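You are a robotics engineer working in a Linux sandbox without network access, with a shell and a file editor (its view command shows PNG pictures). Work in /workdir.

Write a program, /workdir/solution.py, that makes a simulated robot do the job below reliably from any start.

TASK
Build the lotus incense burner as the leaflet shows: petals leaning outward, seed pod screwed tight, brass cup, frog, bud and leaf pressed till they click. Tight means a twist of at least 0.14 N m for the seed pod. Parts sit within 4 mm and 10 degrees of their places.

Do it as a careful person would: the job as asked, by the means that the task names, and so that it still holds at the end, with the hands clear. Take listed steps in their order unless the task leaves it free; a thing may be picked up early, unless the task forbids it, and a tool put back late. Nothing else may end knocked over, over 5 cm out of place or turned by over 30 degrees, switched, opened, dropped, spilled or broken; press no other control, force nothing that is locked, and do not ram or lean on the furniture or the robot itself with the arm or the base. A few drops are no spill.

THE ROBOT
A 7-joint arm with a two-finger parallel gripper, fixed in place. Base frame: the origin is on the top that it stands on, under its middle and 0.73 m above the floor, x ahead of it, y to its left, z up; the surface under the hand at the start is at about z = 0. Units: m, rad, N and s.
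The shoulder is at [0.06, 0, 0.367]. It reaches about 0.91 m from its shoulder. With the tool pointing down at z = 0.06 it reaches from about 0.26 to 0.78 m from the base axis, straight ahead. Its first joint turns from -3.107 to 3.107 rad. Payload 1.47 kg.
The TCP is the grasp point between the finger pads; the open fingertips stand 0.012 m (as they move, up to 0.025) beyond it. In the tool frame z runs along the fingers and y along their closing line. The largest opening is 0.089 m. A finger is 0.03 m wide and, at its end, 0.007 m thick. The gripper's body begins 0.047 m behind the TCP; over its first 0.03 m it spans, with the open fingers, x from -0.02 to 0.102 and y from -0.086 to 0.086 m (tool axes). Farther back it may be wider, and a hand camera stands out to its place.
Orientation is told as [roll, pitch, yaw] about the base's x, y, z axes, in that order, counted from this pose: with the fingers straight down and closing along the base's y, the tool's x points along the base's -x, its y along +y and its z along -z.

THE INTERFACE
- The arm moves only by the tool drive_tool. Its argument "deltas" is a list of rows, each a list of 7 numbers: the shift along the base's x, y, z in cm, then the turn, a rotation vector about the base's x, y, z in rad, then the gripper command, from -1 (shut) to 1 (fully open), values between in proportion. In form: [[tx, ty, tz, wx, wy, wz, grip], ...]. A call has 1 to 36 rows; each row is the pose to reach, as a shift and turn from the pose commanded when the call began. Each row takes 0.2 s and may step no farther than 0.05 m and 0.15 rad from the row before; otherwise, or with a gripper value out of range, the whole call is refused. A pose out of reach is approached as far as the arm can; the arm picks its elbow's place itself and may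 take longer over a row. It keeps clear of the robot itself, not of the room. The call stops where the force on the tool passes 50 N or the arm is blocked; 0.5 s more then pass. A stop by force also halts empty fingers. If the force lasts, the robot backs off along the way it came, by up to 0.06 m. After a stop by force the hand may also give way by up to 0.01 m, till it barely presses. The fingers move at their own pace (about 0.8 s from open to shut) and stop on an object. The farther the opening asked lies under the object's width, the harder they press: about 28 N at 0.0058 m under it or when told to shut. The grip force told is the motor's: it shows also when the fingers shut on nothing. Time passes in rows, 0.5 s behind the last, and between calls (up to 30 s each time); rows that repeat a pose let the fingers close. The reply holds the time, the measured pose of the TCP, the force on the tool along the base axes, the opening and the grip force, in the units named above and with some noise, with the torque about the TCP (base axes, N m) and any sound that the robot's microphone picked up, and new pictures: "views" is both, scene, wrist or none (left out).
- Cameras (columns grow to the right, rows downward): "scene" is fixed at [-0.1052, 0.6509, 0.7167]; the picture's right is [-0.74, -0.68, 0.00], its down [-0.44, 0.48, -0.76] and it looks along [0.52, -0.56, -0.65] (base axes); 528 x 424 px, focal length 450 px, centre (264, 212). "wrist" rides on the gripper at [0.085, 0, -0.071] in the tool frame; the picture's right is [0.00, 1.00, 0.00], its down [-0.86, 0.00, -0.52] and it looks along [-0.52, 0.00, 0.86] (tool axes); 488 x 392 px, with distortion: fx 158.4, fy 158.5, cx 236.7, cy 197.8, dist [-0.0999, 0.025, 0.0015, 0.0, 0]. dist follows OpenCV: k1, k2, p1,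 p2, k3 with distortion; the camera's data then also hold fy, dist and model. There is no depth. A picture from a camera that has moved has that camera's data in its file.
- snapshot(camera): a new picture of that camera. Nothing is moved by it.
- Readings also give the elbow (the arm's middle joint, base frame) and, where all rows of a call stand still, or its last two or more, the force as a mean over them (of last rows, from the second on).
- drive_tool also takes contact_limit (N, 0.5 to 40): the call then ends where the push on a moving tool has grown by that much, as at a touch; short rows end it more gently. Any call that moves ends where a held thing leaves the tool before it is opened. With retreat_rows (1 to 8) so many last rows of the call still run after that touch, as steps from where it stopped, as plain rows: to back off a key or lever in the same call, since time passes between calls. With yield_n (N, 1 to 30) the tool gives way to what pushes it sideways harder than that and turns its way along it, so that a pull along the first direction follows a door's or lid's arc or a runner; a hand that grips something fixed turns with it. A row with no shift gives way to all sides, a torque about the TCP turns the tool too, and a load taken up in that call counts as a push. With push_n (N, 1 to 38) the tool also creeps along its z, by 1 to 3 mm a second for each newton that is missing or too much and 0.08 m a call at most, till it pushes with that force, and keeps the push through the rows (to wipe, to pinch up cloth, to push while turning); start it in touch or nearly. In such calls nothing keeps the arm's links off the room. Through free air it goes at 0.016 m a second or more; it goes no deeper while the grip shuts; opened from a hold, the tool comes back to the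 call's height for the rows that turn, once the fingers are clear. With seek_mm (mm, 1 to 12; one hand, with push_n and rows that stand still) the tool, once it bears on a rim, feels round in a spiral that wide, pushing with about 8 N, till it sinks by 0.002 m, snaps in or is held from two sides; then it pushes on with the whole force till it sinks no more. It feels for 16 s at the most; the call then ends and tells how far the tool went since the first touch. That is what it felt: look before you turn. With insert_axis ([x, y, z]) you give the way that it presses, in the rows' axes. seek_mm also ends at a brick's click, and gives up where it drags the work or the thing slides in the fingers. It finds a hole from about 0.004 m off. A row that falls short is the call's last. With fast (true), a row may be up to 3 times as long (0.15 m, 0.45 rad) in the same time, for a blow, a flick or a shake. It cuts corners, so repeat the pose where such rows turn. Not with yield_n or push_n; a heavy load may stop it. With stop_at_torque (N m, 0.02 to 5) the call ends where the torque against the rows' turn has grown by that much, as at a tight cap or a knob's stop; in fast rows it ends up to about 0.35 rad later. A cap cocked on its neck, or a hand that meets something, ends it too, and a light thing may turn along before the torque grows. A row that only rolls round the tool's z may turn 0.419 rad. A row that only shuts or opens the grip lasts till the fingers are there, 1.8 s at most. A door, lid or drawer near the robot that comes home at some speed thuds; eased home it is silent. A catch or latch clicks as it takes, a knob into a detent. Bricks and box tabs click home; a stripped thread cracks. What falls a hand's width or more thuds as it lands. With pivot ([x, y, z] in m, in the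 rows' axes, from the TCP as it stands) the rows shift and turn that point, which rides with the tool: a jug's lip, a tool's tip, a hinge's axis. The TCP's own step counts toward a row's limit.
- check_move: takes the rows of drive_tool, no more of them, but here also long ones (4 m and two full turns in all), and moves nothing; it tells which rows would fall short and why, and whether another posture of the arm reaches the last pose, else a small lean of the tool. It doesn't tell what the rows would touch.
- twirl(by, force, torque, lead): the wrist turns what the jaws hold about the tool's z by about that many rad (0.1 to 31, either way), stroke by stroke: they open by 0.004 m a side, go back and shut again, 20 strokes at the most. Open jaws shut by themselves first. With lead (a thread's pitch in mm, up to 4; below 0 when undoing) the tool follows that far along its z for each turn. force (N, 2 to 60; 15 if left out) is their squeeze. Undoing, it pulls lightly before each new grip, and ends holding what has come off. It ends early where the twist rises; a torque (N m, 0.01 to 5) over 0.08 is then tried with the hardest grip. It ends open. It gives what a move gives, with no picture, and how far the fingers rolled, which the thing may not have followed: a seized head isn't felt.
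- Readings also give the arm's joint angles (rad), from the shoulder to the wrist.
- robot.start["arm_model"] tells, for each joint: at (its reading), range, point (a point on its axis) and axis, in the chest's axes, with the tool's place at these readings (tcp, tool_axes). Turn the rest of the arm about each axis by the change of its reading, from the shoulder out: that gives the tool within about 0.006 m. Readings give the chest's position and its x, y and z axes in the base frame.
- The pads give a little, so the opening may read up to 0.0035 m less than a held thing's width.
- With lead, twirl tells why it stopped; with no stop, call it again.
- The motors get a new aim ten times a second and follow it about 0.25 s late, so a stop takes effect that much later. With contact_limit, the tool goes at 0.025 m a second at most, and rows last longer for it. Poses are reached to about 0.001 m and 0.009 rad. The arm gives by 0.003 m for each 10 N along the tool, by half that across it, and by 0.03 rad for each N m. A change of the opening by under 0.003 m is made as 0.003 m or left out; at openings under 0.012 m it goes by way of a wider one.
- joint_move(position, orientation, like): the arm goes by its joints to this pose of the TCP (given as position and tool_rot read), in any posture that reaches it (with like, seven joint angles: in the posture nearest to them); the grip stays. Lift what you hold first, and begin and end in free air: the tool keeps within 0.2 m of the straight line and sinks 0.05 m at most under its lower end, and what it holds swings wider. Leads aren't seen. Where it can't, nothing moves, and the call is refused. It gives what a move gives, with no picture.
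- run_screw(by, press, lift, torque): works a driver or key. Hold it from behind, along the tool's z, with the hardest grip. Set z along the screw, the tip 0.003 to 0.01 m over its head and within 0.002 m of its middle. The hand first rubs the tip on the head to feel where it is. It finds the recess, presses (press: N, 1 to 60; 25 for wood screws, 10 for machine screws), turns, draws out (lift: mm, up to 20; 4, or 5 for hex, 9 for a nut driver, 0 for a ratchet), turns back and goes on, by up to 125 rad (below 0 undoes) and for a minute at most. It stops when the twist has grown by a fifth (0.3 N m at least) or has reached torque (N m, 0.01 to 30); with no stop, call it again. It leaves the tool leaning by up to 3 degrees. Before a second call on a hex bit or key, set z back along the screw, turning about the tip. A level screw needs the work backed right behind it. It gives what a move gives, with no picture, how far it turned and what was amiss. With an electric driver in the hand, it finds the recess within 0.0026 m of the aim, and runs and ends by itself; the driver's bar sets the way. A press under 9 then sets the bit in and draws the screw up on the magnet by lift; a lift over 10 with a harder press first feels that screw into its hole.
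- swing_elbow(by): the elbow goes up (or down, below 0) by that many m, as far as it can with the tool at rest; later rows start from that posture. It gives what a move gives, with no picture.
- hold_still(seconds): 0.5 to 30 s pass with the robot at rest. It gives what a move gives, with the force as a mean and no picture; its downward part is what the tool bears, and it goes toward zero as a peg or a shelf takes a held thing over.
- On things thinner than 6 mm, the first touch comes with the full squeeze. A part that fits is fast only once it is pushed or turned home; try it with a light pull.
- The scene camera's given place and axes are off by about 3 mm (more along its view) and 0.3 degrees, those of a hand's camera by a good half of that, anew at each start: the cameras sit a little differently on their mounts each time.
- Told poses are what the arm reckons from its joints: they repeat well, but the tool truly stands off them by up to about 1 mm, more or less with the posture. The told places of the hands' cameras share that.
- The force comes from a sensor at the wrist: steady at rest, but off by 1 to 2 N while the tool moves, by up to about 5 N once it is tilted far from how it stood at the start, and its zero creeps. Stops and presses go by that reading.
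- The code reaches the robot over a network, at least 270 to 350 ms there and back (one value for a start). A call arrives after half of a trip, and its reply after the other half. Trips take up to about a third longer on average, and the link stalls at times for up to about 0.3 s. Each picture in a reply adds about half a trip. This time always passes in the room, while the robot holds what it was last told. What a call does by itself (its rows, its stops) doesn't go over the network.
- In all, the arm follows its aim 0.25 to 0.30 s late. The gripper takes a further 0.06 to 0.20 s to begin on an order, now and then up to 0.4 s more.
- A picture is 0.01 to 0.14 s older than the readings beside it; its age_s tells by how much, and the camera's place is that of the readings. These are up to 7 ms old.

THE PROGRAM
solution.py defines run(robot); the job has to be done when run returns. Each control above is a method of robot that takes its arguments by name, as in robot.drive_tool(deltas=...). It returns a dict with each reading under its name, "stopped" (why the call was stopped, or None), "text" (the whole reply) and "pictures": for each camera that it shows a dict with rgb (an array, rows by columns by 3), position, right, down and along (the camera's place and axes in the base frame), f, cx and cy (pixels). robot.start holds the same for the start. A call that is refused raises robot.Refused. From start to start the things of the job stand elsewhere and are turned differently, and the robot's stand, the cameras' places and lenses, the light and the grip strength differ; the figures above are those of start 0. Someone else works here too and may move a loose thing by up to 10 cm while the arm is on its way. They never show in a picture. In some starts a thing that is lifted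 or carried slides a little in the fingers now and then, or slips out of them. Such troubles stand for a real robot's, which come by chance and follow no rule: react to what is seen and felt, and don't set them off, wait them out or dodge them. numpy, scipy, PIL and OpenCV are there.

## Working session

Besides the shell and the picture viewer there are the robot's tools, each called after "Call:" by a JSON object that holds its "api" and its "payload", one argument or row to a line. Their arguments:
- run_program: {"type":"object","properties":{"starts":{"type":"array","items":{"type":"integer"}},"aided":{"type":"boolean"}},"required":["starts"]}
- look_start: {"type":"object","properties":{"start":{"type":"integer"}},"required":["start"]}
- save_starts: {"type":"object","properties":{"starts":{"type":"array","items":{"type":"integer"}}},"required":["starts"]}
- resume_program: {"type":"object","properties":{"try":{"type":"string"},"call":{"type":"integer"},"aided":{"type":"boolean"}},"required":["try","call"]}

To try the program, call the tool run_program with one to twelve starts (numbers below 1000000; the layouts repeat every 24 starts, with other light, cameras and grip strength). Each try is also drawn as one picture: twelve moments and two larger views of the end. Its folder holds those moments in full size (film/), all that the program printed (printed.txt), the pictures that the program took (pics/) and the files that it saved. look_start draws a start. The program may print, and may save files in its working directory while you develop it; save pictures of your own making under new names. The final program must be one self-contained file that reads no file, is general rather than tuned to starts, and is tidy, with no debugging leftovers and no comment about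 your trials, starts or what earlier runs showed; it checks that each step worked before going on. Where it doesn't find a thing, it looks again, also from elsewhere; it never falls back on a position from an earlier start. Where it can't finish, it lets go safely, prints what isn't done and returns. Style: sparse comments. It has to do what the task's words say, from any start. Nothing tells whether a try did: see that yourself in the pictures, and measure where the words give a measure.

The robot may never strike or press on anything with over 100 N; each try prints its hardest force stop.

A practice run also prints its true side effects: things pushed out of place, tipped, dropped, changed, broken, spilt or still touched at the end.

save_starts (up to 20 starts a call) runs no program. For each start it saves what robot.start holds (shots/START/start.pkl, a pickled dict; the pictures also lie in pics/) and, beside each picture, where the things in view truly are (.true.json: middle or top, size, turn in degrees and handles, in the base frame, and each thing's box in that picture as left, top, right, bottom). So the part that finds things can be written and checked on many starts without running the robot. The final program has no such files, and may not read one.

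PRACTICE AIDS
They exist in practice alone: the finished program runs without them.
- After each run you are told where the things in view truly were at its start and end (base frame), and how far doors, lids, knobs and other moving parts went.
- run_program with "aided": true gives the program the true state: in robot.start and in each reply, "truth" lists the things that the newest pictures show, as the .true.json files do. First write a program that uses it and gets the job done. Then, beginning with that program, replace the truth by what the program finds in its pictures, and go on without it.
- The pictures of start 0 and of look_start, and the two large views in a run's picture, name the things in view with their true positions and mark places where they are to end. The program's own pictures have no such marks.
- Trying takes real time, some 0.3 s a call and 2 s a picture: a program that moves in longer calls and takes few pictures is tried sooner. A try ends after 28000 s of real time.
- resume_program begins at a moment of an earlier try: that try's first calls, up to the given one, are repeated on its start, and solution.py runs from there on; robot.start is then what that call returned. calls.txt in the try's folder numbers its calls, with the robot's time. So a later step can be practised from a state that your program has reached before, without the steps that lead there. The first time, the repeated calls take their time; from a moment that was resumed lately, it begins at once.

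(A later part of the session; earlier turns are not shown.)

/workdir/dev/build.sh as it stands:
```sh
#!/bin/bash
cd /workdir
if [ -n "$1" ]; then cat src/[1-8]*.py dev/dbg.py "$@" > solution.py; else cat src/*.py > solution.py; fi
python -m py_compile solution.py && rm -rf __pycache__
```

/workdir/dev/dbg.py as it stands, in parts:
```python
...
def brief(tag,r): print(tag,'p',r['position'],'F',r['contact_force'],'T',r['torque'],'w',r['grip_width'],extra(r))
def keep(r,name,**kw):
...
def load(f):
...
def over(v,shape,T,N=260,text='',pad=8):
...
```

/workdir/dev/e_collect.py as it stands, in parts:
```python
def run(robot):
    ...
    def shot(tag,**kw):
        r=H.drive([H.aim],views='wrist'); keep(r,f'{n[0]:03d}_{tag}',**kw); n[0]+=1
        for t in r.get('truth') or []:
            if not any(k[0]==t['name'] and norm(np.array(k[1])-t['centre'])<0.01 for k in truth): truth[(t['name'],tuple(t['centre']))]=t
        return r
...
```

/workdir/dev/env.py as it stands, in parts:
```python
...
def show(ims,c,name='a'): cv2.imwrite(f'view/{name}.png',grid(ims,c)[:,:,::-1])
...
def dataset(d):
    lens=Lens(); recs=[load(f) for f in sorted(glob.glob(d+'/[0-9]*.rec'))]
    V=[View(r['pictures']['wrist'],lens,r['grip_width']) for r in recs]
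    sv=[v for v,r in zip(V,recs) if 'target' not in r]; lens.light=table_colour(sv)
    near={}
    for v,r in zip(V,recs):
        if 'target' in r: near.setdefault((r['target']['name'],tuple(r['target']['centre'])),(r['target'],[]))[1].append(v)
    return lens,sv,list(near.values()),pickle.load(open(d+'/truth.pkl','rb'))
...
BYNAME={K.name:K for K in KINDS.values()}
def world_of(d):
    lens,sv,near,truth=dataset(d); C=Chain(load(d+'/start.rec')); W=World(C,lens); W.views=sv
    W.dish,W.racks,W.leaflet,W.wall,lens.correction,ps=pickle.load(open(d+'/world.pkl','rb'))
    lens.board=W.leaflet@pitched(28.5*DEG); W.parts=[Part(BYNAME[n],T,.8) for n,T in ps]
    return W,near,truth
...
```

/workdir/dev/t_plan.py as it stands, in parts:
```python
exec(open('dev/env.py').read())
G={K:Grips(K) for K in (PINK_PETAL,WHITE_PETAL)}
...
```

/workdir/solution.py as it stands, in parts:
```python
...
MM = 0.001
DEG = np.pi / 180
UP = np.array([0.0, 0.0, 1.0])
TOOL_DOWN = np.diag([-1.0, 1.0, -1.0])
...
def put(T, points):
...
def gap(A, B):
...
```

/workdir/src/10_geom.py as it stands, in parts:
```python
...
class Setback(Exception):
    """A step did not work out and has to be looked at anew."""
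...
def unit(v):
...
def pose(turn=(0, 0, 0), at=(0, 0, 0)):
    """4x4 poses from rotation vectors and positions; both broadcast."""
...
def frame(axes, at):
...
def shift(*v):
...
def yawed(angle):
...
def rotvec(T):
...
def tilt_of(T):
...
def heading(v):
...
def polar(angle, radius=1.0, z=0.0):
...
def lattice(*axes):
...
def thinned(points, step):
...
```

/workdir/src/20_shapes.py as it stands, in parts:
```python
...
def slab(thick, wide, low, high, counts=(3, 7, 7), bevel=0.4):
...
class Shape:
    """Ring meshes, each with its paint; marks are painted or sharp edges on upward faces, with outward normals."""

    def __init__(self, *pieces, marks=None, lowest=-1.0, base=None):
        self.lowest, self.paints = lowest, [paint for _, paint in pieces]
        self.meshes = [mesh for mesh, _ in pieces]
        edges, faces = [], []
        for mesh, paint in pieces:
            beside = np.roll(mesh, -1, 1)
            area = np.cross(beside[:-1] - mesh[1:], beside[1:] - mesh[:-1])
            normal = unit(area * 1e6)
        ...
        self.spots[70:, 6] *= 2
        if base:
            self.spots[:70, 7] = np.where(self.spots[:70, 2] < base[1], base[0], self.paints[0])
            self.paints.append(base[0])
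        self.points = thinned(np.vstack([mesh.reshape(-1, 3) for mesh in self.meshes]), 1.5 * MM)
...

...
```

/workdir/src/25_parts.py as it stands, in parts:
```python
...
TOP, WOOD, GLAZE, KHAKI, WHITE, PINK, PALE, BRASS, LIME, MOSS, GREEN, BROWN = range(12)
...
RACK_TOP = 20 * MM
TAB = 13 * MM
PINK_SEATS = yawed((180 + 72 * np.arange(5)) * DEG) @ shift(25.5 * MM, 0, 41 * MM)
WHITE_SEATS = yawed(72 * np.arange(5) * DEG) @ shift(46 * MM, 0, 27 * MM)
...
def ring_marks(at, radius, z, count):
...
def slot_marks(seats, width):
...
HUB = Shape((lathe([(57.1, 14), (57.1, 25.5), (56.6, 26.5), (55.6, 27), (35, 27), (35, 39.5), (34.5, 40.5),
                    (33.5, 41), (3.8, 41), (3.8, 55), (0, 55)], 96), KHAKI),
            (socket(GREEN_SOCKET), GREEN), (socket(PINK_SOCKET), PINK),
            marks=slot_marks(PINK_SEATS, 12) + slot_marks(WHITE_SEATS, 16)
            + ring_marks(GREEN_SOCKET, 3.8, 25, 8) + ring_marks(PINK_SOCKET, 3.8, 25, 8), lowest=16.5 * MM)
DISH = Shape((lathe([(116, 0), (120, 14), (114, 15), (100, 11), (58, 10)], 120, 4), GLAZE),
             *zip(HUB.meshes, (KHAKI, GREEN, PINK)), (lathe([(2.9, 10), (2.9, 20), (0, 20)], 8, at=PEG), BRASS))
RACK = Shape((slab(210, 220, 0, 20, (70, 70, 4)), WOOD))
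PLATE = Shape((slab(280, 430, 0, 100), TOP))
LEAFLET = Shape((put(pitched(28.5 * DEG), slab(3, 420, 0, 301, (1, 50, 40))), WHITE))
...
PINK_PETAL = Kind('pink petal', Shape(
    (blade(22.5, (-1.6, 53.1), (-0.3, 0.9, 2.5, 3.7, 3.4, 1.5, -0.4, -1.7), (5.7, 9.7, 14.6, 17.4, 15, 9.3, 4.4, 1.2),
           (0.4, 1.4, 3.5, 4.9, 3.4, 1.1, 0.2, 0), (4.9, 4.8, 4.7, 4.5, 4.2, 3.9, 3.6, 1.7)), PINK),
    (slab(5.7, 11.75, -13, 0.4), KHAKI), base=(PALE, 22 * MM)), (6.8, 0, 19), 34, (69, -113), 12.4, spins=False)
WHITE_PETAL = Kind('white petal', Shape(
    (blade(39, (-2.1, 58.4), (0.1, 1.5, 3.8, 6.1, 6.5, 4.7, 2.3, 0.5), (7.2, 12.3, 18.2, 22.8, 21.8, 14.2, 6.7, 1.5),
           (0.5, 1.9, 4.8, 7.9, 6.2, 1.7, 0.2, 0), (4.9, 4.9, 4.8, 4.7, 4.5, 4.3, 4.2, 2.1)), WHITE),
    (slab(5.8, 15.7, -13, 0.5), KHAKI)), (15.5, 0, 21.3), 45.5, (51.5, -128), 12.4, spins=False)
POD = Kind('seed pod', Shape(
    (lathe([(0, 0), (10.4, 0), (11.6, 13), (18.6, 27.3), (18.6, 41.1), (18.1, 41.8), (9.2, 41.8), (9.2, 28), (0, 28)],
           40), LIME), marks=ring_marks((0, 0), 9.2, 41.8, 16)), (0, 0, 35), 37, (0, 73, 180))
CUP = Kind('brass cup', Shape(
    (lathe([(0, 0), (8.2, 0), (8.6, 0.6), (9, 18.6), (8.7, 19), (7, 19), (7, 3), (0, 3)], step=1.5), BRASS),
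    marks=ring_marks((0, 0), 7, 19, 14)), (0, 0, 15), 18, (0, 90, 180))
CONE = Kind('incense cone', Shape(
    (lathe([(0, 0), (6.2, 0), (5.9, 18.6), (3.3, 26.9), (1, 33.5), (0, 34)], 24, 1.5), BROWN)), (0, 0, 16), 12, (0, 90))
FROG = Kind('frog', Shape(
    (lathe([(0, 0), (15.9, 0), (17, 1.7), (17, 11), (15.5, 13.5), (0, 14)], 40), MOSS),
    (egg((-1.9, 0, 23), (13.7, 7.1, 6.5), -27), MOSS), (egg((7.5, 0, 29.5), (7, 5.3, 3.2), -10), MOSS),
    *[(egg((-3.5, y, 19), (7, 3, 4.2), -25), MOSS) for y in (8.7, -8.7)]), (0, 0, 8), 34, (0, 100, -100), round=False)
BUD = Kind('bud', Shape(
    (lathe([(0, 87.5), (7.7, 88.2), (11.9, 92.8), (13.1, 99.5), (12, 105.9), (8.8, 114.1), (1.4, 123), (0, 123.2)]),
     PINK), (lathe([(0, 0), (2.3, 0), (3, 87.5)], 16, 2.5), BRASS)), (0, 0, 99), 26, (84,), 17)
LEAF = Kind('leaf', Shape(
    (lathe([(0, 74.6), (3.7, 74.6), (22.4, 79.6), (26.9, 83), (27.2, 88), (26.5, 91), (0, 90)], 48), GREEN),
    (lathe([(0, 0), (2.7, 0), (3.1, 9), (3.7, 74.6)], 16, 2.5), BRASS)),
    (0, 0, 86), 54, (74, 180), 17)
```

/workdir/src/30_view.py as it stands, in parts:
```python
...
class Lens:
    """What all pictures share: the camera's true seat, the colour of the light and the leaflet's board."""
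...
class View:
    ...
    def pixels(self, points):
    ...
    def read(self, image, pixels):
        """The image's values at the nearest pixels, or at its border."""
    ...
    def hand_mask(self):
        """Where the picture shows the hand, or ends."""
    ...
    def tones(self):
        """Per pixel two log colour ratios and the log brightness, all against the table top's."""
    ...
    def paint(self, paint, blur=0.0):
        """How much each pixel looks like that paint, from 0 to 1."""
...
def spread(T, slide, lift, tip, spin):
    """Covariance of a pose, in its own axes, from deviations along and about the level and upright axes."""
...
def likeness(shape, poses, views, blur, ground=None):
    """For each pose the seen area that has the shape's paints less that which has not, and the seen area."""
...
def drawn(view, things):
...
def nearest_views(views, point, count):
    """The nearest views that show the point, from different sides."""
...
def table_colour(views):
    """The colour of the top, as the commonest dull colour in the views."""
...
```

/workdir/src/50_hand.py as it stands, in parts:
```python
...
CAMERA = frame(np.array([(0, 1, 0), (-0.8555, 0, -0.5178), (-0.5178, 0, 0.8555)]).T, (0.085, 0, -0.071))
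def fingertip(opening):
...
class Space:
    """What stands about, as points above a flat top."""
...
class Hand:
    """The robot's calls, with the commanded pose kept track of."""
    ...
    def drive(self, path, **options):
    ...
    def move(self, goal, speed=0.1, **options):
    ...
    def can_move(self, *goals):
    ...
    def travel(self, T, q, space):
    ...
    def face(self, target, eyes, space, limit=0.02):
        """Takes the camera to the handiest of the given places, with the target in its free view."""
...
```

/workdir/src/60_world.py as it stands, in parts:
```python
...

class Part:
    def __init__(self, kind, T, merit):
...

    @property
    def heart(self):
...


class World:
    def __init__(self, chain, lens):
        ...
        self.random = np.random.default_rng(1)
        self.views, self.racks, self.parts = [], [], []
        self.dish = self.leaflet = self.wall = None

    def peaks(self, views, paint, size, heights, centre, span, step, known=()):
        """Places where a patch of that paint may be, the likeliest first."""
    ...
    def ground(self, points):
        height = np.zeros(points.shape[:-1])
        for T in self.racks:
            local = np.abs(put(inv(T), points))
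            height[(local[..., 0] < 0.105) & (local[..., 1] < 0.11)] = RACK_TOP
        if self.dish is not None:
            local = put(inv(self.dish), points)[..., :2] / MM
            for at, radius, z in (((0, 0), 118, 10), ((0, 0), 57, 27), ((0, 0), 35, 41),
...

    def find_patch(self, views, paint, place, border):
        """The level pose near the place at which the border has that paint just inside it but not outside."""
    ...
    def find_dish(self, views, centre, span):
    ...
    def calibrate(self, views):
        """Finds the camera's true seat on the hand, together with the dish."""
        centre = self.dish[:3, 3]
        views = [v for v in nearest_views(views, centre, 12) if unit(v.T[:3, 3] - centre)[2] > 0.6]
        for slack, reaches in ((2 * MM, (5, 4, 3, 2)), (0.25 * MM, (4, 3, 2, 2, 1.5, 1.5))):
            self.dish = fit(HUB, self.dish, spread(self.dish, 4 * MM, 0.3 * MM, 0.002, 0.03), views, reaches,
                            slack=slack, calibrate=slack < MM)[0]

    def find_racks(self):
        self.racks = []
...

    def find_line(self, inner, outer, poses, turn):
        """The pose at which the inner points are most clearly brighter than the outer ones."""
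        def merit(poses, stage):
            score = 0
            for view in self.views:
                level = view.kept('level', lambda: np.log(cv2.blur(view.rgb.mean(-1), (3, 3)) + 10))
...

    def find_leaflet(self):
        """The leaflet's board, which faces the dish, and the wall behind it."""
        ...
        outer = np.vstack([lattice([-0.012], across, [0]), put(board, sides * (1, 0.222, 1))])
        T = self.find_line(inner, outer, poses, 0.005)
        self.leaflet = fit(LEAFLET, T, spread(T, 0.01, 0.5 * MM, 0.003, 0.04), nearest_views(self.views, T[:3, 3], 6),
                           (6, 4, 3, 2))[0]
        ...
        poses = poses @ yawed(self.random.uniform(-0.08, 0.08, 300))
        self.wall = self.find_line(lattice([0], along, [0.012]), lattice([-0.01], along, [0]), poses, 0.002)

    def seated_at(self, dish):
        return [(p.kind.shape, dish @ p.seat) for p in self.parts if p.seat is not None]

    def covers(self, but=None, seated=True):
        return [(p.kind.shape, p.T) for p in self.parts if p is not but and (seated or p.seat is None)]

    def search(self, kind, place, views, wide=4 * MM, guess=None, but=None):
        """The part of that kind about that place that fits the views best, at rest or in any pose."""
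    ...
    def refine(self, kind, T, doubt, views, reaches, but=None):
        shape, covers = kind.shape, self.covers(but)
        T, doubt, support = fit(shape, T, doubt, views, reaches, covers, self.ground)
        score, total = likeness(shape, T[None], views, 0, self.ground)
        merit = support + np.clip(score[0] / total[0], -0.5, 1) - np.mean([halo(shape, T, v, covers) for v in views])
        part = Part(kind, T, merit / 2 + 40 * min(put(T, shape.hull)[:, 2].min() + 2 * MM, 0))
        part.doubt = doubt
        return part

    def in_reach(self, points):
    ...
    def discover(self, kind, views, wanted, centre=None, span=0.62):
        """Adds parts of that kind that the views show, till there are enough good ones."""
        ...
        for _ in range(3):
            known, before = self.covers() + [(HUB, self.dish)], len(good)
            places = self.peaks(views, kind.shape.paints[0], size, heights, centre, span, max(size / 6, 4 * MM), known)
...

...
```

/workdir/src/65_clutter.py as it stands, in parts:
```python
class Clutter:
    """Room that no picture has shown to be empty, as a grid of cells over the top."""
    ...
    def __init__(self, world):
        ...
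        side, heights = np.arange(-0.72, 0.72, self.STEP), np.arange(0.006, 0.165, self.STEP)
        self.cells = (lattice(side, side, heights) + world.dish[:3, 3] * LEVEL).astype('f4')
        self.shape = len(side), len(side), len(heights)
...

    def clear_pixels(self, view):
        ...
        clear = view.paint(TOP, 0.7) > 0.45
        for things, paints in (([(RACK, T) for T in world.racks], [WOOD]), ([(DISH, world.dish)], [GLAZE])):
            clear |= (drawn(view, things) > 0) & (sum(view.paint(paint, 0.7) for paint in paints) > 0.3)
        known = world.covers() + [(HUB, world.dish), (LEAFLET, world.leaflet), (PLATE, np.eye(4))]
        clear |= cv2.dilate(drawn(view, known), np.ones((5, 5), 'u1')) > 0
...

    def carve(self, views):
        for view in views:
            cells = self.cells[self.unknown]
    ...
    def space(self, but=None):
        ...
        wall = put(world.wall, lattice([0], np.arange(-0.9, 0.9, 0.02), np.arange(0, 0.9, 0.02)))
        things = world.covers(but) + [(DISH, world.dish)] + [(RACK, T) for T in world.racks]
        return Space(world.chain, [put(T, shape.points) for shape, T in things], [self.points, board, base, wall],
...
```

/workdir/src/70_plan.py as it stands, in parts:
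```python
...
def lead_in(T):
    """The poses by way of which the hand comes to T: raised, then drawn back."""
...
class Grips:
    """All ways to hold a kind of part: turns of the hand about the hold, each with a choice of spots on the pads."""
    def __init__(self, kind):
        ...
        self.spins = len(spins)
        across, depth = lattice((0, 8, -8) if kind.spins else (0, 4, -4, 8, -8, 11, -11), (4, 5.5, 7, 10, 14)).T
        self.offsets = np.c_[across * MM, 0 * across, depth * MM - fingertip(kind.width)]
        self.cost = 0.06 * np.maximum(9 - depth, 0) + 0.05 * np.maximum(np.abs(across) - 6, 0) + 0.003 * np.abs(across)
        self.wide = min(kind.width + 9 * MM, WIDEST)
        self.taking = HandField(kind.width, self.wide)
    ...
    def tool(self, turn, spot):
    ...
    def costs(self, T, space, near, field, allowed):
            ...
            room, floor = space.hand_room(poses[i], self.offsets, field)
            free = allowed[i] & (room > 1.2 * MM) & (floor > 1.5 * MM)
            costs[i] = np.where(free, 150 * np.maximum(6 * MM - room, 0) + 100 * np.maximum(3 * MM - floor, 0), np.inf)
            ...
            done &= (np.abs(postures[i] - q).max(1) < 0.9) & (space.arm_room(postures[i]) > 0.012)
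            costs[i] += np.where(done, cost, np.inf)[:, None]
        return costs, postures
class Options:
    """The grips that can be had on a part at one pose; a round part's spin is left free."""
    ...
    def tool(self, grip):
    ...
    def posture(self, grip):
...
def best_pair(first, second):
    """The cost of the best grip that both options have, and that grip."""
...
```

View /workdir/view/a.png

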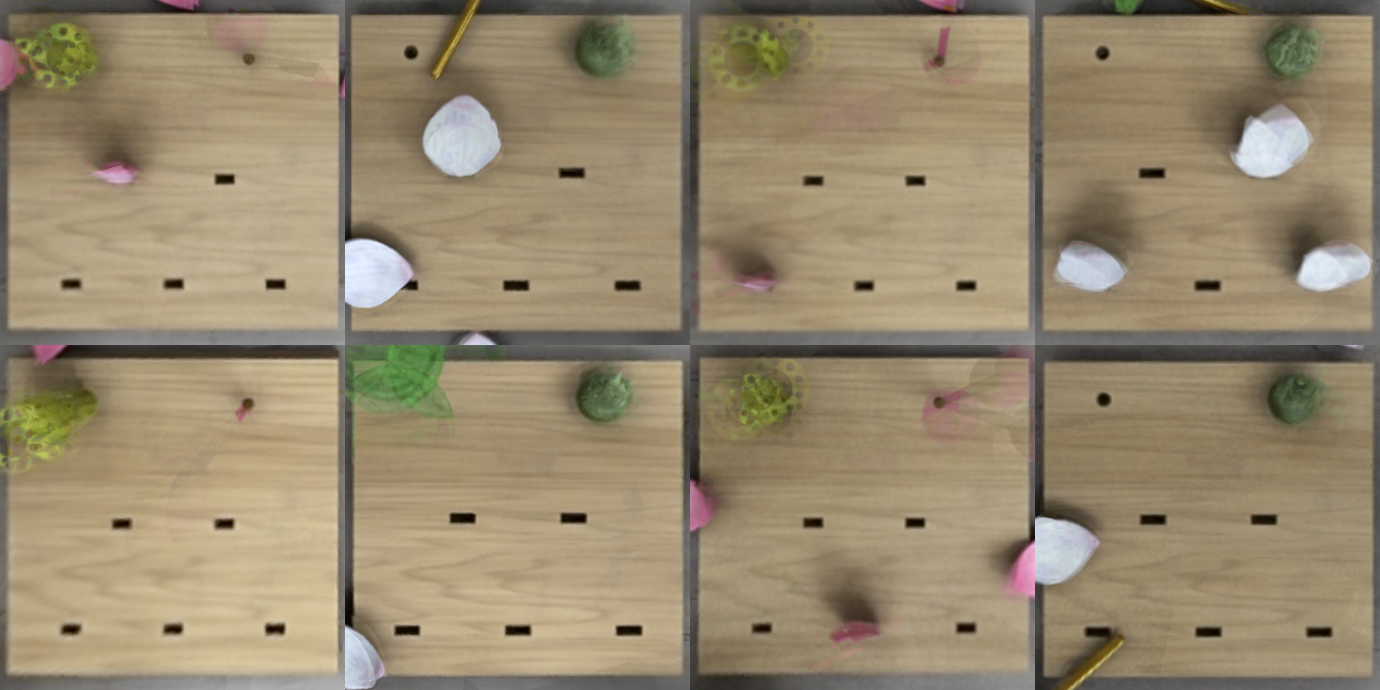

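```bash
cd /workdir; export OMP_NUM_THREADS=1 OPENBLAS_NUM_THREADS=1; python - <<'E'
s=open('src/25_parts.py').read()
s=s.replace("RACK = Shape((slab(210, 220, 0, 20, (70, 70, 4)), WOOD))\n","""PINK_SLOTS = pose(at=np.array([(-75, -68, 20), (-75, 0, 20), (-75, 68, 20), (-5, -34, 20), (-5, 34, 20)]) * MM)
WHITE_SLOTS = pose(at=np.array([(-75, -74, 20), (-75, 0, 20), (-75, 74, 20), (0, -37, 20), (0, 37, 20)]) * MM)
PINK_HOLE, WHITE_HOLE = (75, -50), (80, 70)
PINK_RACK, WHITE_RACK = (Shape((slab(210, 220, 0, 20, (70, 70, 4)), WOOD), lowest=15 * MM,
                               marks=slot_marks(slots, width) + ring_marks(hole, 3.8, 20, 8))
                         for slots, width, hole in ((PINK_SLOTS, 12, PINK_HOLE), (WHITE_SLOTS, 16, WHITE_HOLE)))
""")
open('src/25_parts.py','w').write(s)

s=open('src/60_world.py').read()
a=s.index("class Part:"); b=s.index("class World:")
s=s[:a]+'''class Fixture:
    """The dish or a rack; edges is the shape by which it is located."""

    def __init__(self, shape, edges, T):
        self.shape, self.edges, self.T = shape, edges, T


class Site:
    """A place for a part: its seat in a fixture, reached by sinking so deep from where it first meets the opening."""

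    def __init__(self, fixture, seat, depth):
        self.fixture, self.seat, self.depth = fixture, seat, depth

    @property
    def T(self):
        return self.fixture.T @ self.seat if self.fixture else self.seat


class Part:
    def __init__(self, kind, T, merit):
        self.kind, self.T, self.merit = kind, T, merit
        self.site, self.views, self.troubles = None, [], 0

    @property
    def heart(self):
        return put(self.T, self.kind.heart)


'''+s[b:]
s=s.replace('''        for T in self.racks:
            local = np.abs(put(inv(T), points))''','''        for rack in self.racks:
            local = np.abs(put(inv(rack.T), points))''')
s=s.replace("local = put(inv(self.dish), points)","local = put(inv(self.dish.T), points)")
s=s.replace("self.dish[:3, 3]","self.dish.T[:3, 3]")
s=s.replace('''            self.dish = fit(HUB, self.dish, spread(self.dish, 4 * MM, 0.3 * MM, 0.002, 0.03), views, reaches,
                            slack=slack, calibrate=slack < MM)[0]''','''            self.dish.T = fit(HUB, self.dish.T, spread(self.dish.T, 4 * MM, 0.3 * MM, 0.002, 0.03), views, reaches,
                              slack=slack, calibrate=slack < MM)[0]''')
a=s.index("    def find_racks("); b=s.index("    def find_line(")
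s=s[:a]+'''    def find_racks(self, views):
        found = []
        for place in self.peaks(views, WOOD, 0.2, [RACK_TOP], self.dish.T[:3, 3], 0.45, 0.015)[:3]:
            near = nearest_views(views, place, 4)
            if not near or any(norm(place - rack.T[:3, 3]) < 0.15 for rack in found):
                continue
            rough, options = self.find_patch(near, WOOD, place, PINK_RACK.meshes[0][-2]), []
            for shape, slots in ((PINK_RACK, PINK_SLOTS), (WHITE_RACK, WHITE_SLOTS)):
                for T in rough @ yawed(np.arange(4) * np.pi / 2):
                    T, _, support = fit(shape, T, spread(T, 0.01, 0.3 * MM, 0.002, 0.1), near, (6, 4, 2))
                    middles = put(T, slots[:, :3, 3])
                    dark = np.mean([np.clip(-v.read(v.tones(), v.pixels(middles))[:, 2], 0, 1) for v in near])
                    options.append((support + 0.3 * dark, support, Fixture(shape, shape, T)))
            _, support, rack = max(options, key=lambda option: option[0])
            if support > 0.35 and np.divide(*likeness(rack.shape, rack.T[None], near, 0))[0] > 0.3:
                found.append(rack)
        return found

    def move_fixture(self, fixture, T):
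        fixture.T = T
        for part in self.parts:
            if part.site:
                part.T = part.site.T

'''+s[b:]
s=s.replace('''        return [(p.kind.shape, dish @ p.seat) for p in self.parts if p.seat is not None]''','''        return [(p.kind.shape, dish @ p.site.seat) for p in self.parts if self.is_built_in(p)]

    def is_built_in(self, part):
        return part.site is not None and part.site.fixture is self.dish''')
s=s.replace("(seated or p.seat is None)]","(seated or not self.is_built_in(p))]")
s=s.replace("self.covers() + [(HUB, self.dish)]","self.covers() + [(HUB, self.dish.T)]")
s=s.replace('''        T, doubt, support = fit(shape, T, doubt, views, reaches, covers, self.ground)''','''        T, _, support = fit(shape, T, doubt, views, reaches, covers, self.ground)''')
s=s.replace('''        part = Part(kind, T, merit / 2 + 40 * min(put(T, shape.hull)[:, 2].min() + 2 * MM, 0))
        part.doubt = doubt
        return part
''','''        return Part(kind, T, merit / 2 + 40 * min(put(T, shape.hull)[:, 2].min() + 2 * MM, 0))
''')
s=s.replace("        self.views, self.racks, self.parts = [], [], []","        self.racks, self.parts = [], []")
s=s.replace("def find_line(self, inner, outer, poses, turn):","def find_line(self, views, inner, outer, poses, turn):").replace("for view in self.views:","for view in views:")
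s=s.replace("def find_leaflet(self):","def find_leaflet(self, views):").replace("self.find_line(inner,","self.find_line(views, inner,").replace("self.find_line(lattice(","self.find_line(views, lattice(").replace("nearest_views(self.views, T[:3, 3], 6)","nearest_views(views, T[:3, 3], 6)")
open('src/60_world.py','w').write(s)

s=open('src/65_clutter.py').read()
s=s.replace("world.dish[:3, 3]","world.dish.T[:3, 3]")
s=s.replace('''        for things, paints in (([(RACK, T) for T in world.racks], [WOOD]), ([(DISH, world.dish)], [GLAZE])):
            clear |= (drawn(view, things) > 0) & (sum(view.paint(paint, 0.7) for paint in paints) > 0.3)
''','''        for fixture in [world.dish, *world.racks]:
            clear |= (drawn(view, [(fixture.shape, fixture.T)]) > 0) & (view.paint(fixture.shape.paints[0], 0.7) > 0.3)
''').replace("(HUB, world.dish)","(HUB, world.dish.T)")
s=s.replace("[(DISH, world.dish)] + [(RACK, T) for T in world.racks]","[(fixture.shape, fixture.T) for fixture in [world.dish, *world.racks]]")
open('src/65_clutter.py','w').write(s)

s=open('src/70_plan.py').read()
s=s.replace("lattice((0, 8, -8) if kind.spins else (0, 4, -4, 8, -8, 11, -11), (4, 5.5, 7, 10, 14)).T","lattice((0, 8, -8) if kind.spins else (0, 4, -4, 7, -7, 10, -10, 11, -11),\n                                (3, 4, 5, 6, 8, 11, 14)).T")
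s=s.replace("(floor > 1.5 * MM)","(floor > -0.5 * MM)")
s=s.replace("0.06 * np.maximum(9 - depth, 0) +","0.012 * np.maximum(9 - depth, 0) ** 2 +")
s+='''class Plan:
    """A grip that takes a part from one pose to a site."""

    def __init__(self, take, leave, site, extra=0.0):
        cost, grip = best_pair(take, leave)
        self.cost, self.site = cost + extra, site
        self.take, self.take_posture = take.tool(grip), take.posture(grip)
        self.leave, self.leave_posture = leave.tool(grip), leave.posture(grip)


'''
open('src/70_plan.py','w').write(s)
E
cat > src/80_skills.py <<'E'
# ---------------------------------------------------------------- looking about

class Scout:
    """Takes the camera about and keeps the world up to date."""

    def __init__(self, hand):
        self.hand, self.lens = hand, Lens()
        self.world, self.clutter = World(hand.chain, self.lens), None

    def picture(self, reply=None):
        reply = reply or self.hand.drive([self.hand.aim], views='wrist')
        return View(reply['pictures']['wrist'], self.lens, self.hand.width)

    def look(self, target, eyes, space):
        return [self.picture()] if self.hand.face(target, eyes, space) else []

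    def look_down(self, spot, height, space):
        out = (spot - self.hand.chain.foot) * LEVEL
        eye = self.hand.chain.foot + unit(out) * np.clip(norm(out), 0.28, 0.6) + height * UP
        return self.look(spot, eye, space) or self.look(spot, eye - 0.08 * unit(out) + 0.04 * UP, space)

    def look_round(self, target, space, turn=0.0):
        """Two close views from opposite sides."""
        out = heading(target - self.hand.chain.foot) + turn
        views = []
        for side in (1, -1):
            for angles, radius, height in (((70, 90, 110), 0.11, 0.22), ((50, 90, 130, 155), 0.11, 0.28)):
                view = self.look(target, target + polar(out + side * np.multiply(angles, DEG), radius, height), space)
                if view:
                    views += view
                    break
        return views

    def sweep(self, spots, height, space):
        """Views down on the spots, which are given as seen from the dish toward the wall."""
        world, foot = self.world, self.hand.chain.foot
        spots = put(shift(world.dish.T[:3, 3]) @ yawed(heading(world.wall[:3, 0])), [(*spot, 0) for spot in spots])
        spots = spots[np.argsort(heading(spots - foot))][::1 if self.hand.q[0] < 0 else -1]
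        return [view for spot in spots if 0.2 < norm(spot - foot) < 0.9 for view in self.look_down(spot, height, space)]

    def balance(self, views):
        self.lens.light = table_colour(views)
        for view in views:
            view.cache.clear()

    def survey(self):
        world, foot, space = self.world, self.hand.chain.foot, Space(self.hand.chain)
        views, T = [], None
        for angle in (0, 50, -50, 100, -100, 25, -25):
            views += self.look_down(foot + polar(angle * DEG, 0.32), 0.42, space)
            if views:
                self.balance(views)
                T = world.find_dish(views, foot, 0.6)
            if T is not None:
                break
        else:
            raise Setback('the dish is nowhere to be seen')
        world.dish = Fixture(DISH, HUB, T)
        for angle, radius in ((40, 0.42), (0, 0.4), (-40, 0.42)):
            views += self.look_down(foot + polar(heading(T[:3, 3] - foot) + angle * DEG, radius), 0.41, space)
        self.balance(views)
        world.calibrate(views)
        world.find_leaflet(views)
        self.clutter = Clutter(world)
        space = self.clutter.space()
        views += self.sweep([(-0.16, 0.24), (-0.16, -0.24), (0.14, 0.3), (0.14, -0.3), (-0.12, 0.48), (-0.12, -0.48),
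                             (0.18, 0.5), (0.18, -0.5)], 0.37, space)
        views += self.look_round(T[:3, 3] + 0.04 * UP, space)
        self.balance(views)
        world.calibrate(views)
        world.find_leaflet(views)
        world.racks = world.find_racks(views)
        for kind, count in ((POD, 1), (BUD, 1), (LEAF, 1), (FROG, 1), (PINK_PETAL, 5), (WHITE_PETAL, 5), (CUP, 1),
                            (CONE, 1)):
            world.discover(kind, views, count)
        self.clutter = Clutter(world)
        self.clutter.carve(views)
        return views

    def inspect(self, part):
        """Looks at a part closely; if it isn't there, the world forgets it."""
        world = self.world
        views = self.look_round(part.heart, self.clutter.space(), 0.5 * part.troubles)
        if not views:
            raise Setback(f'no view of the {part.kind.name}')
        seen = world.search(part.kind, part.heart, views, 3 * MM, part.T, part)
        if seen.merit < 0.5:
            world.parts.remove(part)
            world.discover(part.kind, views, 1, part.heart, 0.16)
            raise Setback(f'the {part.kind.name} is not where it was')
        part.T, part.merit, part.views, part.site = seen.T, seen.merit, views, None
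        self.clutter.carve(views)


# ---------------------------------------------------------------- handling

class Worker:
    def __init__(self, robot):
        self.hand = Hand(robot)
        self.scout = Scout(self.hand)
        self.world = self.scout.world
        self.held = self.in_tool = self.in_camera = None

    def confirm(self, part, view):
        """Checks in a picture from close by that the part is still there; tells how its pose was corrected."""
        doubt = spread(part.T, 1.5 * MM, 1 * MM, 0.04, 0.06)
        if self.world.refine(part.kind, part.T, doubt, [view], (4, 3, 2), part).merit < 0.45:
            raise Setback(f'the {part.kind.name} has moved')
        before = part.T
        part.views.append(view)
        part.T = self.world.refine(part.kind, before, doubt, part.views, (3, 2, 1.5), part).T
        return shift(put(part.T, part.kind.hold) - put(before, part.kind.hold))

    def pick(self, part, plan, grips):
        hand, scout, kind, T = self.hand, self.scout, part.kind, plan.take
        raised, back = lead_in(T)
        hand.travel(raised, plan.take_posture, scout.clutter.space())
        hand.opening = grips.wide
        if not hand.can_move(back, T):
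            raise Setback('the grip is out of reach')
        T = self.confirm(part, scout.picture(hand.drive([raised] * 4, views='wrist'))) @ T
        if hand.move(lead_in(T)[1], 0.06, contact_limit=5)['stopped']:
            raise Setback('the hand met something')
        T = self.confirm(part, scout.picture()) @ T
        self.come_down(T, grips.taking)
        view = scout.picture()
        self.confirm(part, view)
        self.held, self.in_camera, self.in_tool = part, inv(view.T) @ part.T, inv(hand.at) @ part.T
        hand.opening = max(kind.width - 10 * MM, 0)
        hand.drive([hand.aim] * 5)
        if abs(hand.width - kind.width + 0.7 * MM) > 3.5 * MM:
            raise Setback(f'the fingers did not close on the {kind.name}')
        hand.load = put(self.in_tool, thinned(kind.shape.hull, 12 * MM))
        way = part.T[:3, 2] if tilt_of(part.T) < 0.15 else UP
        if hand.move(shift(0.022 * way) @ hand.aim, 0.025, contact_limit=15)['stopped']:
            raise Setback(f'the {kind.name} does not come free')
        self.see_held(scout.picture(hand.move(shift(0.04 * UP) @ hand.aim, views='wrist')), True)

    def come_down(self, T, field):
        """Goes to the grip; fingertips that have to get near the ground feel for it first."""
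        hand = self.hand
        corners = put(T, field.corners)
        floor = (corners[:, 2] - self.world.ground(corners)).min()
        near = shift(max(3.5 * MM - floor, 0) * UP) @ T
        if hand.move(near, 0.02, contact_limit=3)['stopped'] and gap(hand.at, T)[0] > 3 * MM:
            raise Setback('the hand met something')
        if floor < 3.5 * MM:
            stopped = hand.move(shift(-(floor + 4 * MM) * UP) @ T, 0.004, contact_limit=1.5)['stopped']
            growth = fingertip(self.world_width) - fingertip(hand.width)
            hand.move(shift((max(floor, 0.3 * MM) + growth) * UP) @ hand.at if stopped else T)

    def see_held(self, view, fresh=False, rests=None):
        """Measures the held part; it may have slid or swung between the pads, or it rests at a known height."""
        part, world, hand = self.held, self.world, self.hand
        T = view.T @ self.in_camera
        axes = np.kron(np.eye(2), T[:3, :3].T @ hand.at[:3, :3])
        pivot = np.eye(6)
        pivot[:3, 3:] = np.cross(part.kind.hold, np.eye(3)).T
        sizes = (1 * MM, 2 * MM, 1 * MM, 0.05, 0.06, 0.05) if fresh else (0.5 * MM, 0.3 * MM, 0.5 * MM, 0.01, 0.02, 0.01)
        doubt = pivot @ axes @ np.diag(np.square(sizes)) @ axes.T @ pivot.T
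        seen = world.refine(part.kind, T, doubt, [view], (5, 3, 2, 1.5) if fresh else (3, 2, 1.5), part)
        part.T, self.in_camera, self.in_tool = seen.T, inv(view.T) @ seen.T, inv(hand.at) @ seen.T
        return seen.merit

    def see_fixture(self, fixture, view, wide=False):
        T = fixture.T
        doubt = spread(T, (4 if wide else 1) * MM, 1 * MM, 0.002, 0.03 if wide else 0.006)
        T, _, support = fit(fixture.edges, T, doubt, [view], (5, 3, 2, 1.5) if wide else (2, 1.5), self.world.covers(),
                            slack=0.02 * MM)
        self.world.move_fixture(fixture, T)
        return support

    def steer(self, goal):
        """The tool pose that takes the held part to the goal; a round part keeps its spin."""
        T = self.held.T
        if self.held.kind.round:
            goal = goal @ yawed(rotvec(inv(goal) @ T)[2])
        return goal @ inv(T) @ self.hand.aim


E
sed -i 's/self.come_down(T, grips.taking)/self.come_down(T, grips)/; s/def come_down(self, T, field):/def come_down(self, T, grips):/; s/corners = put(T, field.corners)/corners = put(T, grips.taking.corners)/; s/fingertip(self.world_width)/fingertip(grips.kind.width)/' src/80_skills.py
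cat > dev/e_peck.py <<'E'
def run(robot):
    K=Worker(robot); H=K.hand; S=K.scout; W=K.world; n=[0]
    pic0=S.picture
    def pic(reply=None):
        reply=reply or H.drive([H.aim],views='wrist'); keep(reply,f'{n[0]:03d}'); n[0]+=1; return pic0(reply)
    S.picture=pic
    t0=time.time(); S.survey(); print('survey',H.reply['t'],round(time.time()-t0),len(W.racks),[p.kind.name[:2]+f'{p.merit*100:.0f}/{tilt_of(p.T)/DEG:.0f}' for p in W.parts])
    ims=[]
    for kind,seats in((WHITE_PETAL,WHITE_SEATS),(PINK_PETAL,PINK_SEATS)):
        g=Grips(kind); part=min([p for p in W.parts if p.kind is kind],key=lambda p:tilt_of(p.T))
        S.inspect(part); space=S.clutter.space(part)
        take=Options(g,part.T,space,H.q,g.taking)
        plan=min((Plan(take,Options(g,W.dish.T@s,space,H.q,g.leaving),Site(W.dish,s,TAB)) for s in seats),key=lambda p:p.cost)
        print(kind.name,'cost',plan.cost,'tilt',tilt_of(part.T)/DEG,'grip',(inv(part.T)@plan.take)[:3,3]*1000,rotvec(inv(part.T)@plan.take@inv(frame(TOOL_DOWN,(0,0,0))))/DEG)
        if not np.isfinite(plan.cost): continue
        K.pick(part,plan,g); site=plan.site; print('w',H.width,'hold in tool',put(K.in_tool,kind.hold)*1000)
        H.travel(shift(.08*UP)@plan.leave,plan.leave_posture,S.clutter.space(part))
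        def rel(): R=inv(site.T)@part.T; return put(R,(0,0,-TAB))*1000,rotvec(R)/DEG
        for h,nxt in((.08,.038),(.038,.017),(.017,.0155)):
            v=pic(); m=K.see_held(v); D0=W.dish.T; sup=K.see_fixture(W.dish,v,h>.05)
            print(h,round(m,2),round(sup,2),'dish',(inv(D0)@W.dish.T)[:3,3]*1000,'tab',*rel(),'in tool',put(K.in_tool,(0,0,-TAB))*1000)
            ims+=[over(v,kind.shape,part.T,300,pad=25),over(v,HUB,W.dish.T,300)]
            H.move(K.steer(shift(nxt*UP)@site.T),0.04)
        top=H.aim; R=site.T[:3,:3]
        for dx,dy in [(0,0),(0,0),(.3,0),(-.3,0),(0,.3),(0,-.3),(.6,0),(-.6,0),(0,.6),(0,-.6),(1,0),(-1,0),(0,1),(0,-1),(1.5,0),(0,1.5),(0,0)]:
            A=shift(R@(dx*MM,dy*MM,0))@top; H.move(A,0.02); a0=H.at; f0=H.force
            r=H.move(shift(-.008*UP)@A,0.004,contact_limit=1.5); a1=H.at; f1=H.force
            v=pic(); K.see_held(v); K.see_fixture(W.dish,v)
            print((dx,dy),'at',R.T@(a0[:3,3]-top[:3,3])*1000,R.T@(a1[:3,3]-top[:3,3])*1000,'F',R.T@(f1-f0),'S' if r['stopped'] else '-','tab',*rel())
            H.move(A,0.02)
        H.move(shift(-.0155*UP)@top,0.004,contact_limit=2); brief('end',H.reply)
        H.grip(kind.width+4*MM); H.move(H.aim@shift(0,0,-.07),.04); K.held=None; H.load=np.zeros((0,3)); part.site=site; part.T=site.T
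    while len(ims)%6: ims.append(ims[0]*0)
    cv2.imwrite('o.png',np.vstack([np.hstack(ims[i:i+6]) for i in range(0,len(ims),6)])[:,:,::-1])
E
dev/build.sh dev/e_peck.py
```

```text
(no output)
```

Call:
{"api": "run_program", "payload": {
  "starts": [30]
}}

```text
start 30: the program crashed; ended at 91 s after 39 calls; force stops 0; side effects: none; picture: runs/014_start30/film.png
truly, at the start (base frame, m): lotus leaf dish middle [0.294, -0.191, 0.028], turned -139.0 degrees; small pink petal middle [0.106, -0.265, 0.039], turned -45.0 degrees; small pink petal middle [-0.132, -0.22, 0.005], turned -62.0 degrees; small pink petal middle [0.281, -0.573, 0.005], turned -76.0 degrees; small pink petal middle [0.011, -0.525, 0.005], turned -168.0 degrees; small pink petal middle [0.17, -0.484, 0.005], turned 172.0 degrees; large white petal middle [0.521, 0.078, 0.037], turned -44.0 degrees; large white petal middle [0.235, 0.122, 0.006], turned -162.0 degrees; large white petal middle [0.418, -0.029, 0.037], turned -44.0 degrees; large white petal middle [0.397, 0.2, 0.006], turned 100.0 degrees; large white petal middle [0.498, -0.054, 0.037], turned -44.0 degrees; incense cone middle [-0.08, -0.315, 0.017], turned -174.0 degrees; seed pod middle [0.199, -0.371, 0.041], turned 45.0 degrees; brass incense cup middle [-0.092, -0.422, 0.01], turned -13.0 degrees; lotus bud middle [0.118, -0.45, 0.066], turned -135.0 degrees; lotus leaf middle [0.604, -0.092, 0.015], turned 173.0 degrees
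truly, at the end (base frame, m): lotus leaf dish middle [0.294, -0.191, 0.028], turned -139.0 degrees; small pink petal middle [0.106, -0.265, 0.039], turned -45.0 degrees; small pink petal middle [-0.132, -0.22, 0.005], turned -62.0 degrees; small pink petal middle [0.281, -0.573, 0.005], turned -76.0 degrees; small pink petal middle [0.011, -0.525, 0.005], turned -168.0 degrees; small pink petal middle [0.17, -0.484, 0.005], turned 172.0 degrees; large white petal middle [0.521, 0.078, 0.037], turned -44.0 degrees; large white petal middle [0.235, 0.122, 0.006], turned -162.0 degrees; large white petal middle [0.418, -0.029, 0.037], turned -44.0 degrees; large white petal middle [0.397, 0.2, 0.006], turned 100.0 degrees; large white petal middle [0.498, -0.054, 0.037], turned -44.0 degrees; incense cone middle [-0.08, -0.315, 0.017], turned -174.0 degrees; seed pod middle [0.199, -0.371, 0.041], turned 45.0 degrees; brass incense cup middle [-0.092, -0.422, 0.01], turned -13.0 degrees; lotus bud middle [0.118, -0.45, 0.066], turned -135.0 degrees; lotus leaf middle [0.604, -0.092, 0.015], turned 173.0 degrees
survey 57.0 50 2 ['se92/1', 'bu71/3', 'le74/74', 'fr77/1', 'pi89/70', 'pi88/69', 'pi91/69', 'pi82/68', 'pi67/2', 'wh93/51', 'wh88/51', 'wh92/1', 'wh90/0', 'wh91/1', 'br79/1', 'in85/1']
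white petal cost 0.2806687055509185 tilt 2.309743753116869 grip [16.81 -0.   33.78] [  9.42   0.   179.75]
Traceback (most recent call last):
  File "solution.py", line 1522, in run
    K.pick(part,plan,g); site=plan.site; print('w',H.width,'hold in tool',put(K.in_tool,kind.hold)*1000)
    ~~~~~~^^^^^^^^^^^^^
  File "solution.py", line 1425, in pick
    T = self.confirm(part, scout.picture()) @ T
        ~~~~~~~~~~~~^^^^^^^^^^^^^^^^^^^^^^^
  File "solution.py", line 1409, in confirm
    raise Setback(f'the {part.kind.name} has moved')
<run_path>.Setback: the white petal has moved
```

```bash
cd /workdir; ls runs/014_start30 runs/014_start30/pics | tr '\n' ' ' | cut -c1-900; cat > /tmp/a.py <<'E'
exec(open('dev/env.py').read())
fs=sorted(glob.glob('runs/014_start30/*.rec')); lens=Lens(); V=[View(load(f)['pictures']['wrist'],lens,load(f)['grip_width']) for f in fs]; lens.light=table_colour(V[:12])
ims=[]
for v in V[-2:]:
    im=v.rgb.copy(); m=v.hand_mask(); im[m^ndimage.binary_erosion(m)]=(255,0,0); ims+=[im,np.repeat((v.paint(WHITE)*255).astype('u1')[...,None],3,2)]
    print(v.tones()[150:220:12,237].round(2).tolist())
show(ims,4)
E
python /tmp/a.py | sed 's/0\{6,\}[0-9]*//g; s/9\{6,\}[0-9]*//g'
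```

```text
runs/014_start30: 000.rec 001.rec 002.rec 003.rec 004.rec 005.rec 006.rec 007.rec 008.rec 009.rec 010.rec 011.rec 012.rec 013.rec 014.rec 015.rec 016.rec 017.rec calls.txt film film.png pics printed.txt solution.py  runs/014_start30/pics: 000_scene.json 000_scene.png 000_wrist.json 000_wrist.png 002_wrist.json 002_wrist.png 005_wrist.json 005_wrist.png 007_wrist.json 007_wrist.png 010_wrist.json 010_wrist.png 013_wrist.json 013_wrist.png 015_wrist.json 015_wrist.png 018_wrist.json 018_wrist.png 021_wrist.json 021_wrist.png 026_wrist.json 026_wrist.png 028_wrist.json 028_wrist.png 031_wrist.json 031_wrist.png 034_wrist.json 034_wrist.png 036_wrist.json 036_wrist.png 039_wrist.json 039_wrist.png 042_wrist.json 042_wrist.png 044_wrist.json 044_wrist.png 048_wrist.json 048_wrist.png 051_wrist.json 051_wrist.png 
[[0.12, -0.24, -0.12], [0.12, -0.2, -0.31], [0.15, 0.08, 0.19], [0.0, -0.01, 0.44], [0.09, -0.21, 0.19], [0.02, 0.01, 0.08]]
[[0.11, -0.23, 0.19], [0.13, -0.23, -0.05], [0.13, -0.23, -0.26], [0.12, -0.22, -0.39], [0.1, -0.03, -0.16], [0.08, -0.13, 0.14]]
```

View /workdir/view/a.png

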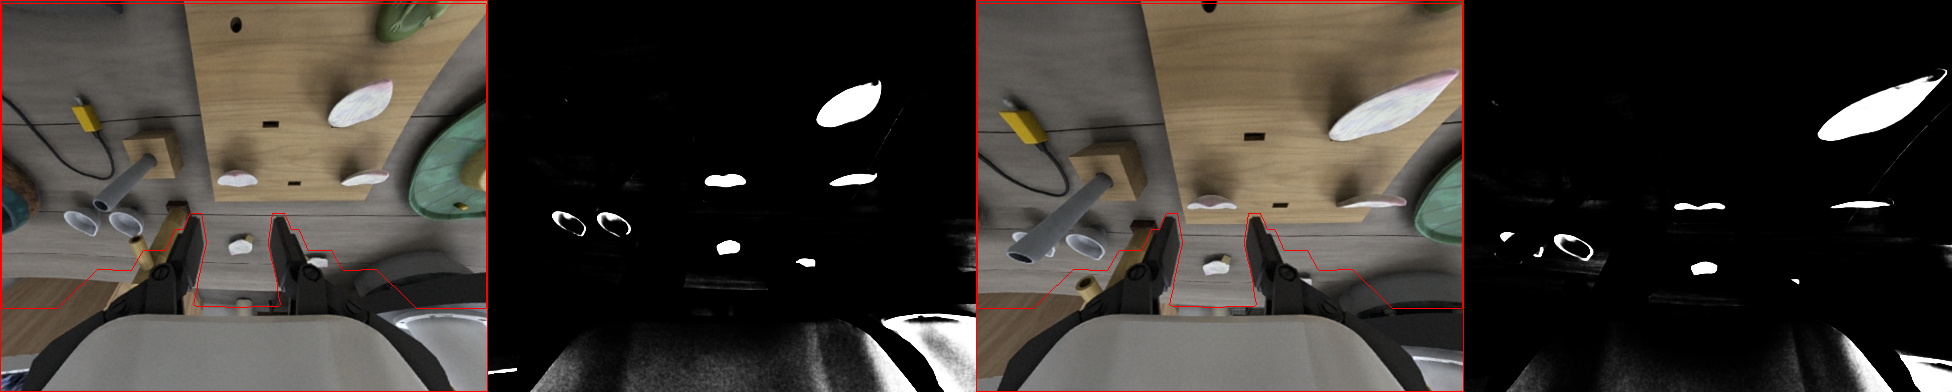

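```bash
cd /workdir; python - <<'E'
s=open('src/20_shapes.py').read()
s=s.replace("base=None):","tint=None):").replace('''        if base:
            self.spots[:70, 7] = np.where(self.spots[:70, 2] < base[1], base[0], self.paints[0])
            self.paints.append(base[0])''','''        if tint:
            paint, low, high = tint
            self.spots[:70, 7][(self.spots[:70, 2] > low * MM) & (self.spots[:70, 2] < high * MM)] = paint
            self.paints.append(paint)''')
open('src/20_shapes.py','w').write(s)
s=open('src/25_parts.py').read()
s=s.replace("base=(PALE, 22 * MM)","tint=(PALE, -5, 22)").replace("(slab(5.8, 15.7, -13, 0.5), KHAKI)),","(slab(5.8, 15.7, -13, 0.5), KHAKI), tint=(PALE, 40, 50)),")
open('src/25_parts.py','w').write(s)
s=open('src/60_world.py').read()
s=s.replace("def __init__(self, kind, T, merit):\n        self.kind, self.T, self.merit = kind, T, merit","def __init__(self, kind, T, merit, support):\n        self.kind, self.T, self.merit, self.support = kind, T, merit, support")
s=s.replace("[:, 2].min() + 2 * MM, 0))\n","[:, 2].min() + 2 * MM, 0), support)\n")
open('src/60_world.py','w').write(s)
s=open('src/80_skills.py').read()
s=s.replace('''        if self.world.refine(part.kind, part.T, doubt, [view], (4, 3, 2), part).merit < 0.45:
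''','''        seen = self.world.refine(part.kind, part.T, doubt, [view], (4, 3, 2), part)
        if seen.merit < 0.45 and seen.support < 0.5:
''')
open('src/80_skills.py','w').write(s)
s=open('src/70_plan.py').read()
s=s.replace('''        self.wide = min(''','''        self.turn_cost = 0.3 * np.abs(self.lean)
        if not kind.spins:
            eye = unit(put(self.turns, [CAMERA[:3, 3] - (0, 0, 0.015)])[:, 0] - kind.hold)
            self.turn_cost += np.exp(-(np.arccos(eye @ unit(kind.shape.meshes[0][-1, 0])) / (22 * DEG)) ** 2)
        self.wide = min(''')
s=s.replace("costs[i] += np.where(done, cost, np.inf)[:, None]","costs[i] += np.where(done, cost + self.turn_cost[i] / 2, np.inf)[:, None]")
open('src/70_plan.py','w').write(s)
s=open('dev/env.py').read()
s=s.replace("Part(BYNAME[n],T,.8)","Part(BYNAME[n],T,.8,.8)")
open('dev/env.py','w').write(s)
E
dev/build.sh dev/e_peck.py
```

```text
(no output)
```

Call:
{"api": "run_program", "payload": {
  "starts": [30]
}}

```text
start 30: the program crashed; ended at 54 s after 29 calls; force stops 0; side effects: none; picture: runs/015_start30/film.png
truly, at the start (base frame, m): lotus leaf dish middle [0.294, -0.191, 0.028], turned -139.0 degrees; small pink petal middle [0.106, -0.265, 0.039], turned -45.0 degrees; small pink petal middle [-0.132, -0.22, 0.005], turned -62.0 degrees; small pink petal middle [0.281, -0.573, 0.005], turned -76.0 degrees; small pink petal middle [0.011, -0.525, 0.005], turned -168.0 degrees; small pink petal middle [0.17, -0.484, 0.005], turned 172.0 degrees; large white petal middle [0.521, 0.078, 0.037], turned -44.0 degrees; large white petal middle [0.235, 0.122, 0.006], turned -162.0 degrees; large white petal middle [0.418, -0.029, 0.037], turned -44.0 degrees; large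 white petal middle [0.397, 0.2, 0.006], turned 100.0 degrees; large white petal middle [0.498, -0.054, 0.037], turned -44.0 degrees; incense cone middle [-0.08, -0.315, 0.017], turned -174.0 degrees; seed pod middle [0.199, -0.371, 0.041], turned 45.0 degrees; brass incense cup middle [-0.092, -0.422, 0.01], turned -13.0 degrees; lotus bud middle [0.118, -0.45, 0.066], turned -135.0 degrees; lotus leaf middle [0.604, -0.092, 0.015], turned 173.0 degrees
truly, at the end (base frame, m): lotus leaf dish middle [0.294, -0.191, 0.028], turned -139.0 degrees; small pink petal middle [0.106, -0.265, 0.039], turned -45.0 degrees; small pink petal middle [-0.132, -0.22, 0.005], turned -62.0 degrees; small pink petal middle [0.281, -0.573, 0.005], turned -76.0 degrees; small pink petal middle [0.011, -0.525, 0.005], turned -168.0 degrees; small pink petal middle [0.17, -0.484, 0.005], turned 172.0 degrees; large white petal middle [0.521, 0.078, 0.037], turned -44.0 degrees; large white petal middle [0.235, 0.122, 0.006], turned -162.0 degrees; large white petal middle [0.418, -0.029, 0.037], turned -44.0 degrees; large white petal middle [0.498, -0.054, 0.037], turned -44.0 degrees; incense cone middle [-0.08, -0.315, 0.017], turned -174.0 degrees; seed pod middle [0.199, -0.371, 0.041], turned 45.0 degrees; brass incense cup middle [-0.092, -0.422, 0.01], turned -13.0 degrees; lotus bud middle [0.118, -0.45, 0.066], turned -135.0 degrees; lotus leaf middle [0.604, -0.092, 0.015], turned 173.0 degrees; burner frog middle [0.53, -0.11, 0.036], turned -134.0 degrees
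Traceback (most recent call last):
  File "solution.py", line 1519, in run
    t0=time.time(); S.survey(); print('survey',H.reply['t'],round(time.time()-t0),len(W.racks),[p.kind.name[:2]+f'{p.merit*100:.0f}/{tilt_of(p.T)/DEG:.0f}' for p in W.parts])
                    ~~~~~~~~^^
  File "solution.py", line 1377, in survey
    world.find_leaflet(views)
    ~~~~~~~~~~~~~~~~~~^^^^^^^
  File "solution.py", line 1073, in find_leaflet
    self.leaflet = fit(LEAFLET, T, spread(T, 0.01, 0.5 * MM, 0.003, 0.04), nearest_views(views, T[:3, 3], 6),
                   ~~~^^^^^^^^^^^^^^^^^^^^^^^^^^^^^^^^^^^^^^^^^^^^^^^^^^^^^^^^^^^^^^^^^^^^^^^^^^^^^^^^^^^^^^^
  File "solution.py", line 457, in fit
    lens, start, seat = views[0].lens, T, views[0].lens.correction
                        ~~~~~^^^
IndexError: list index out of range
```

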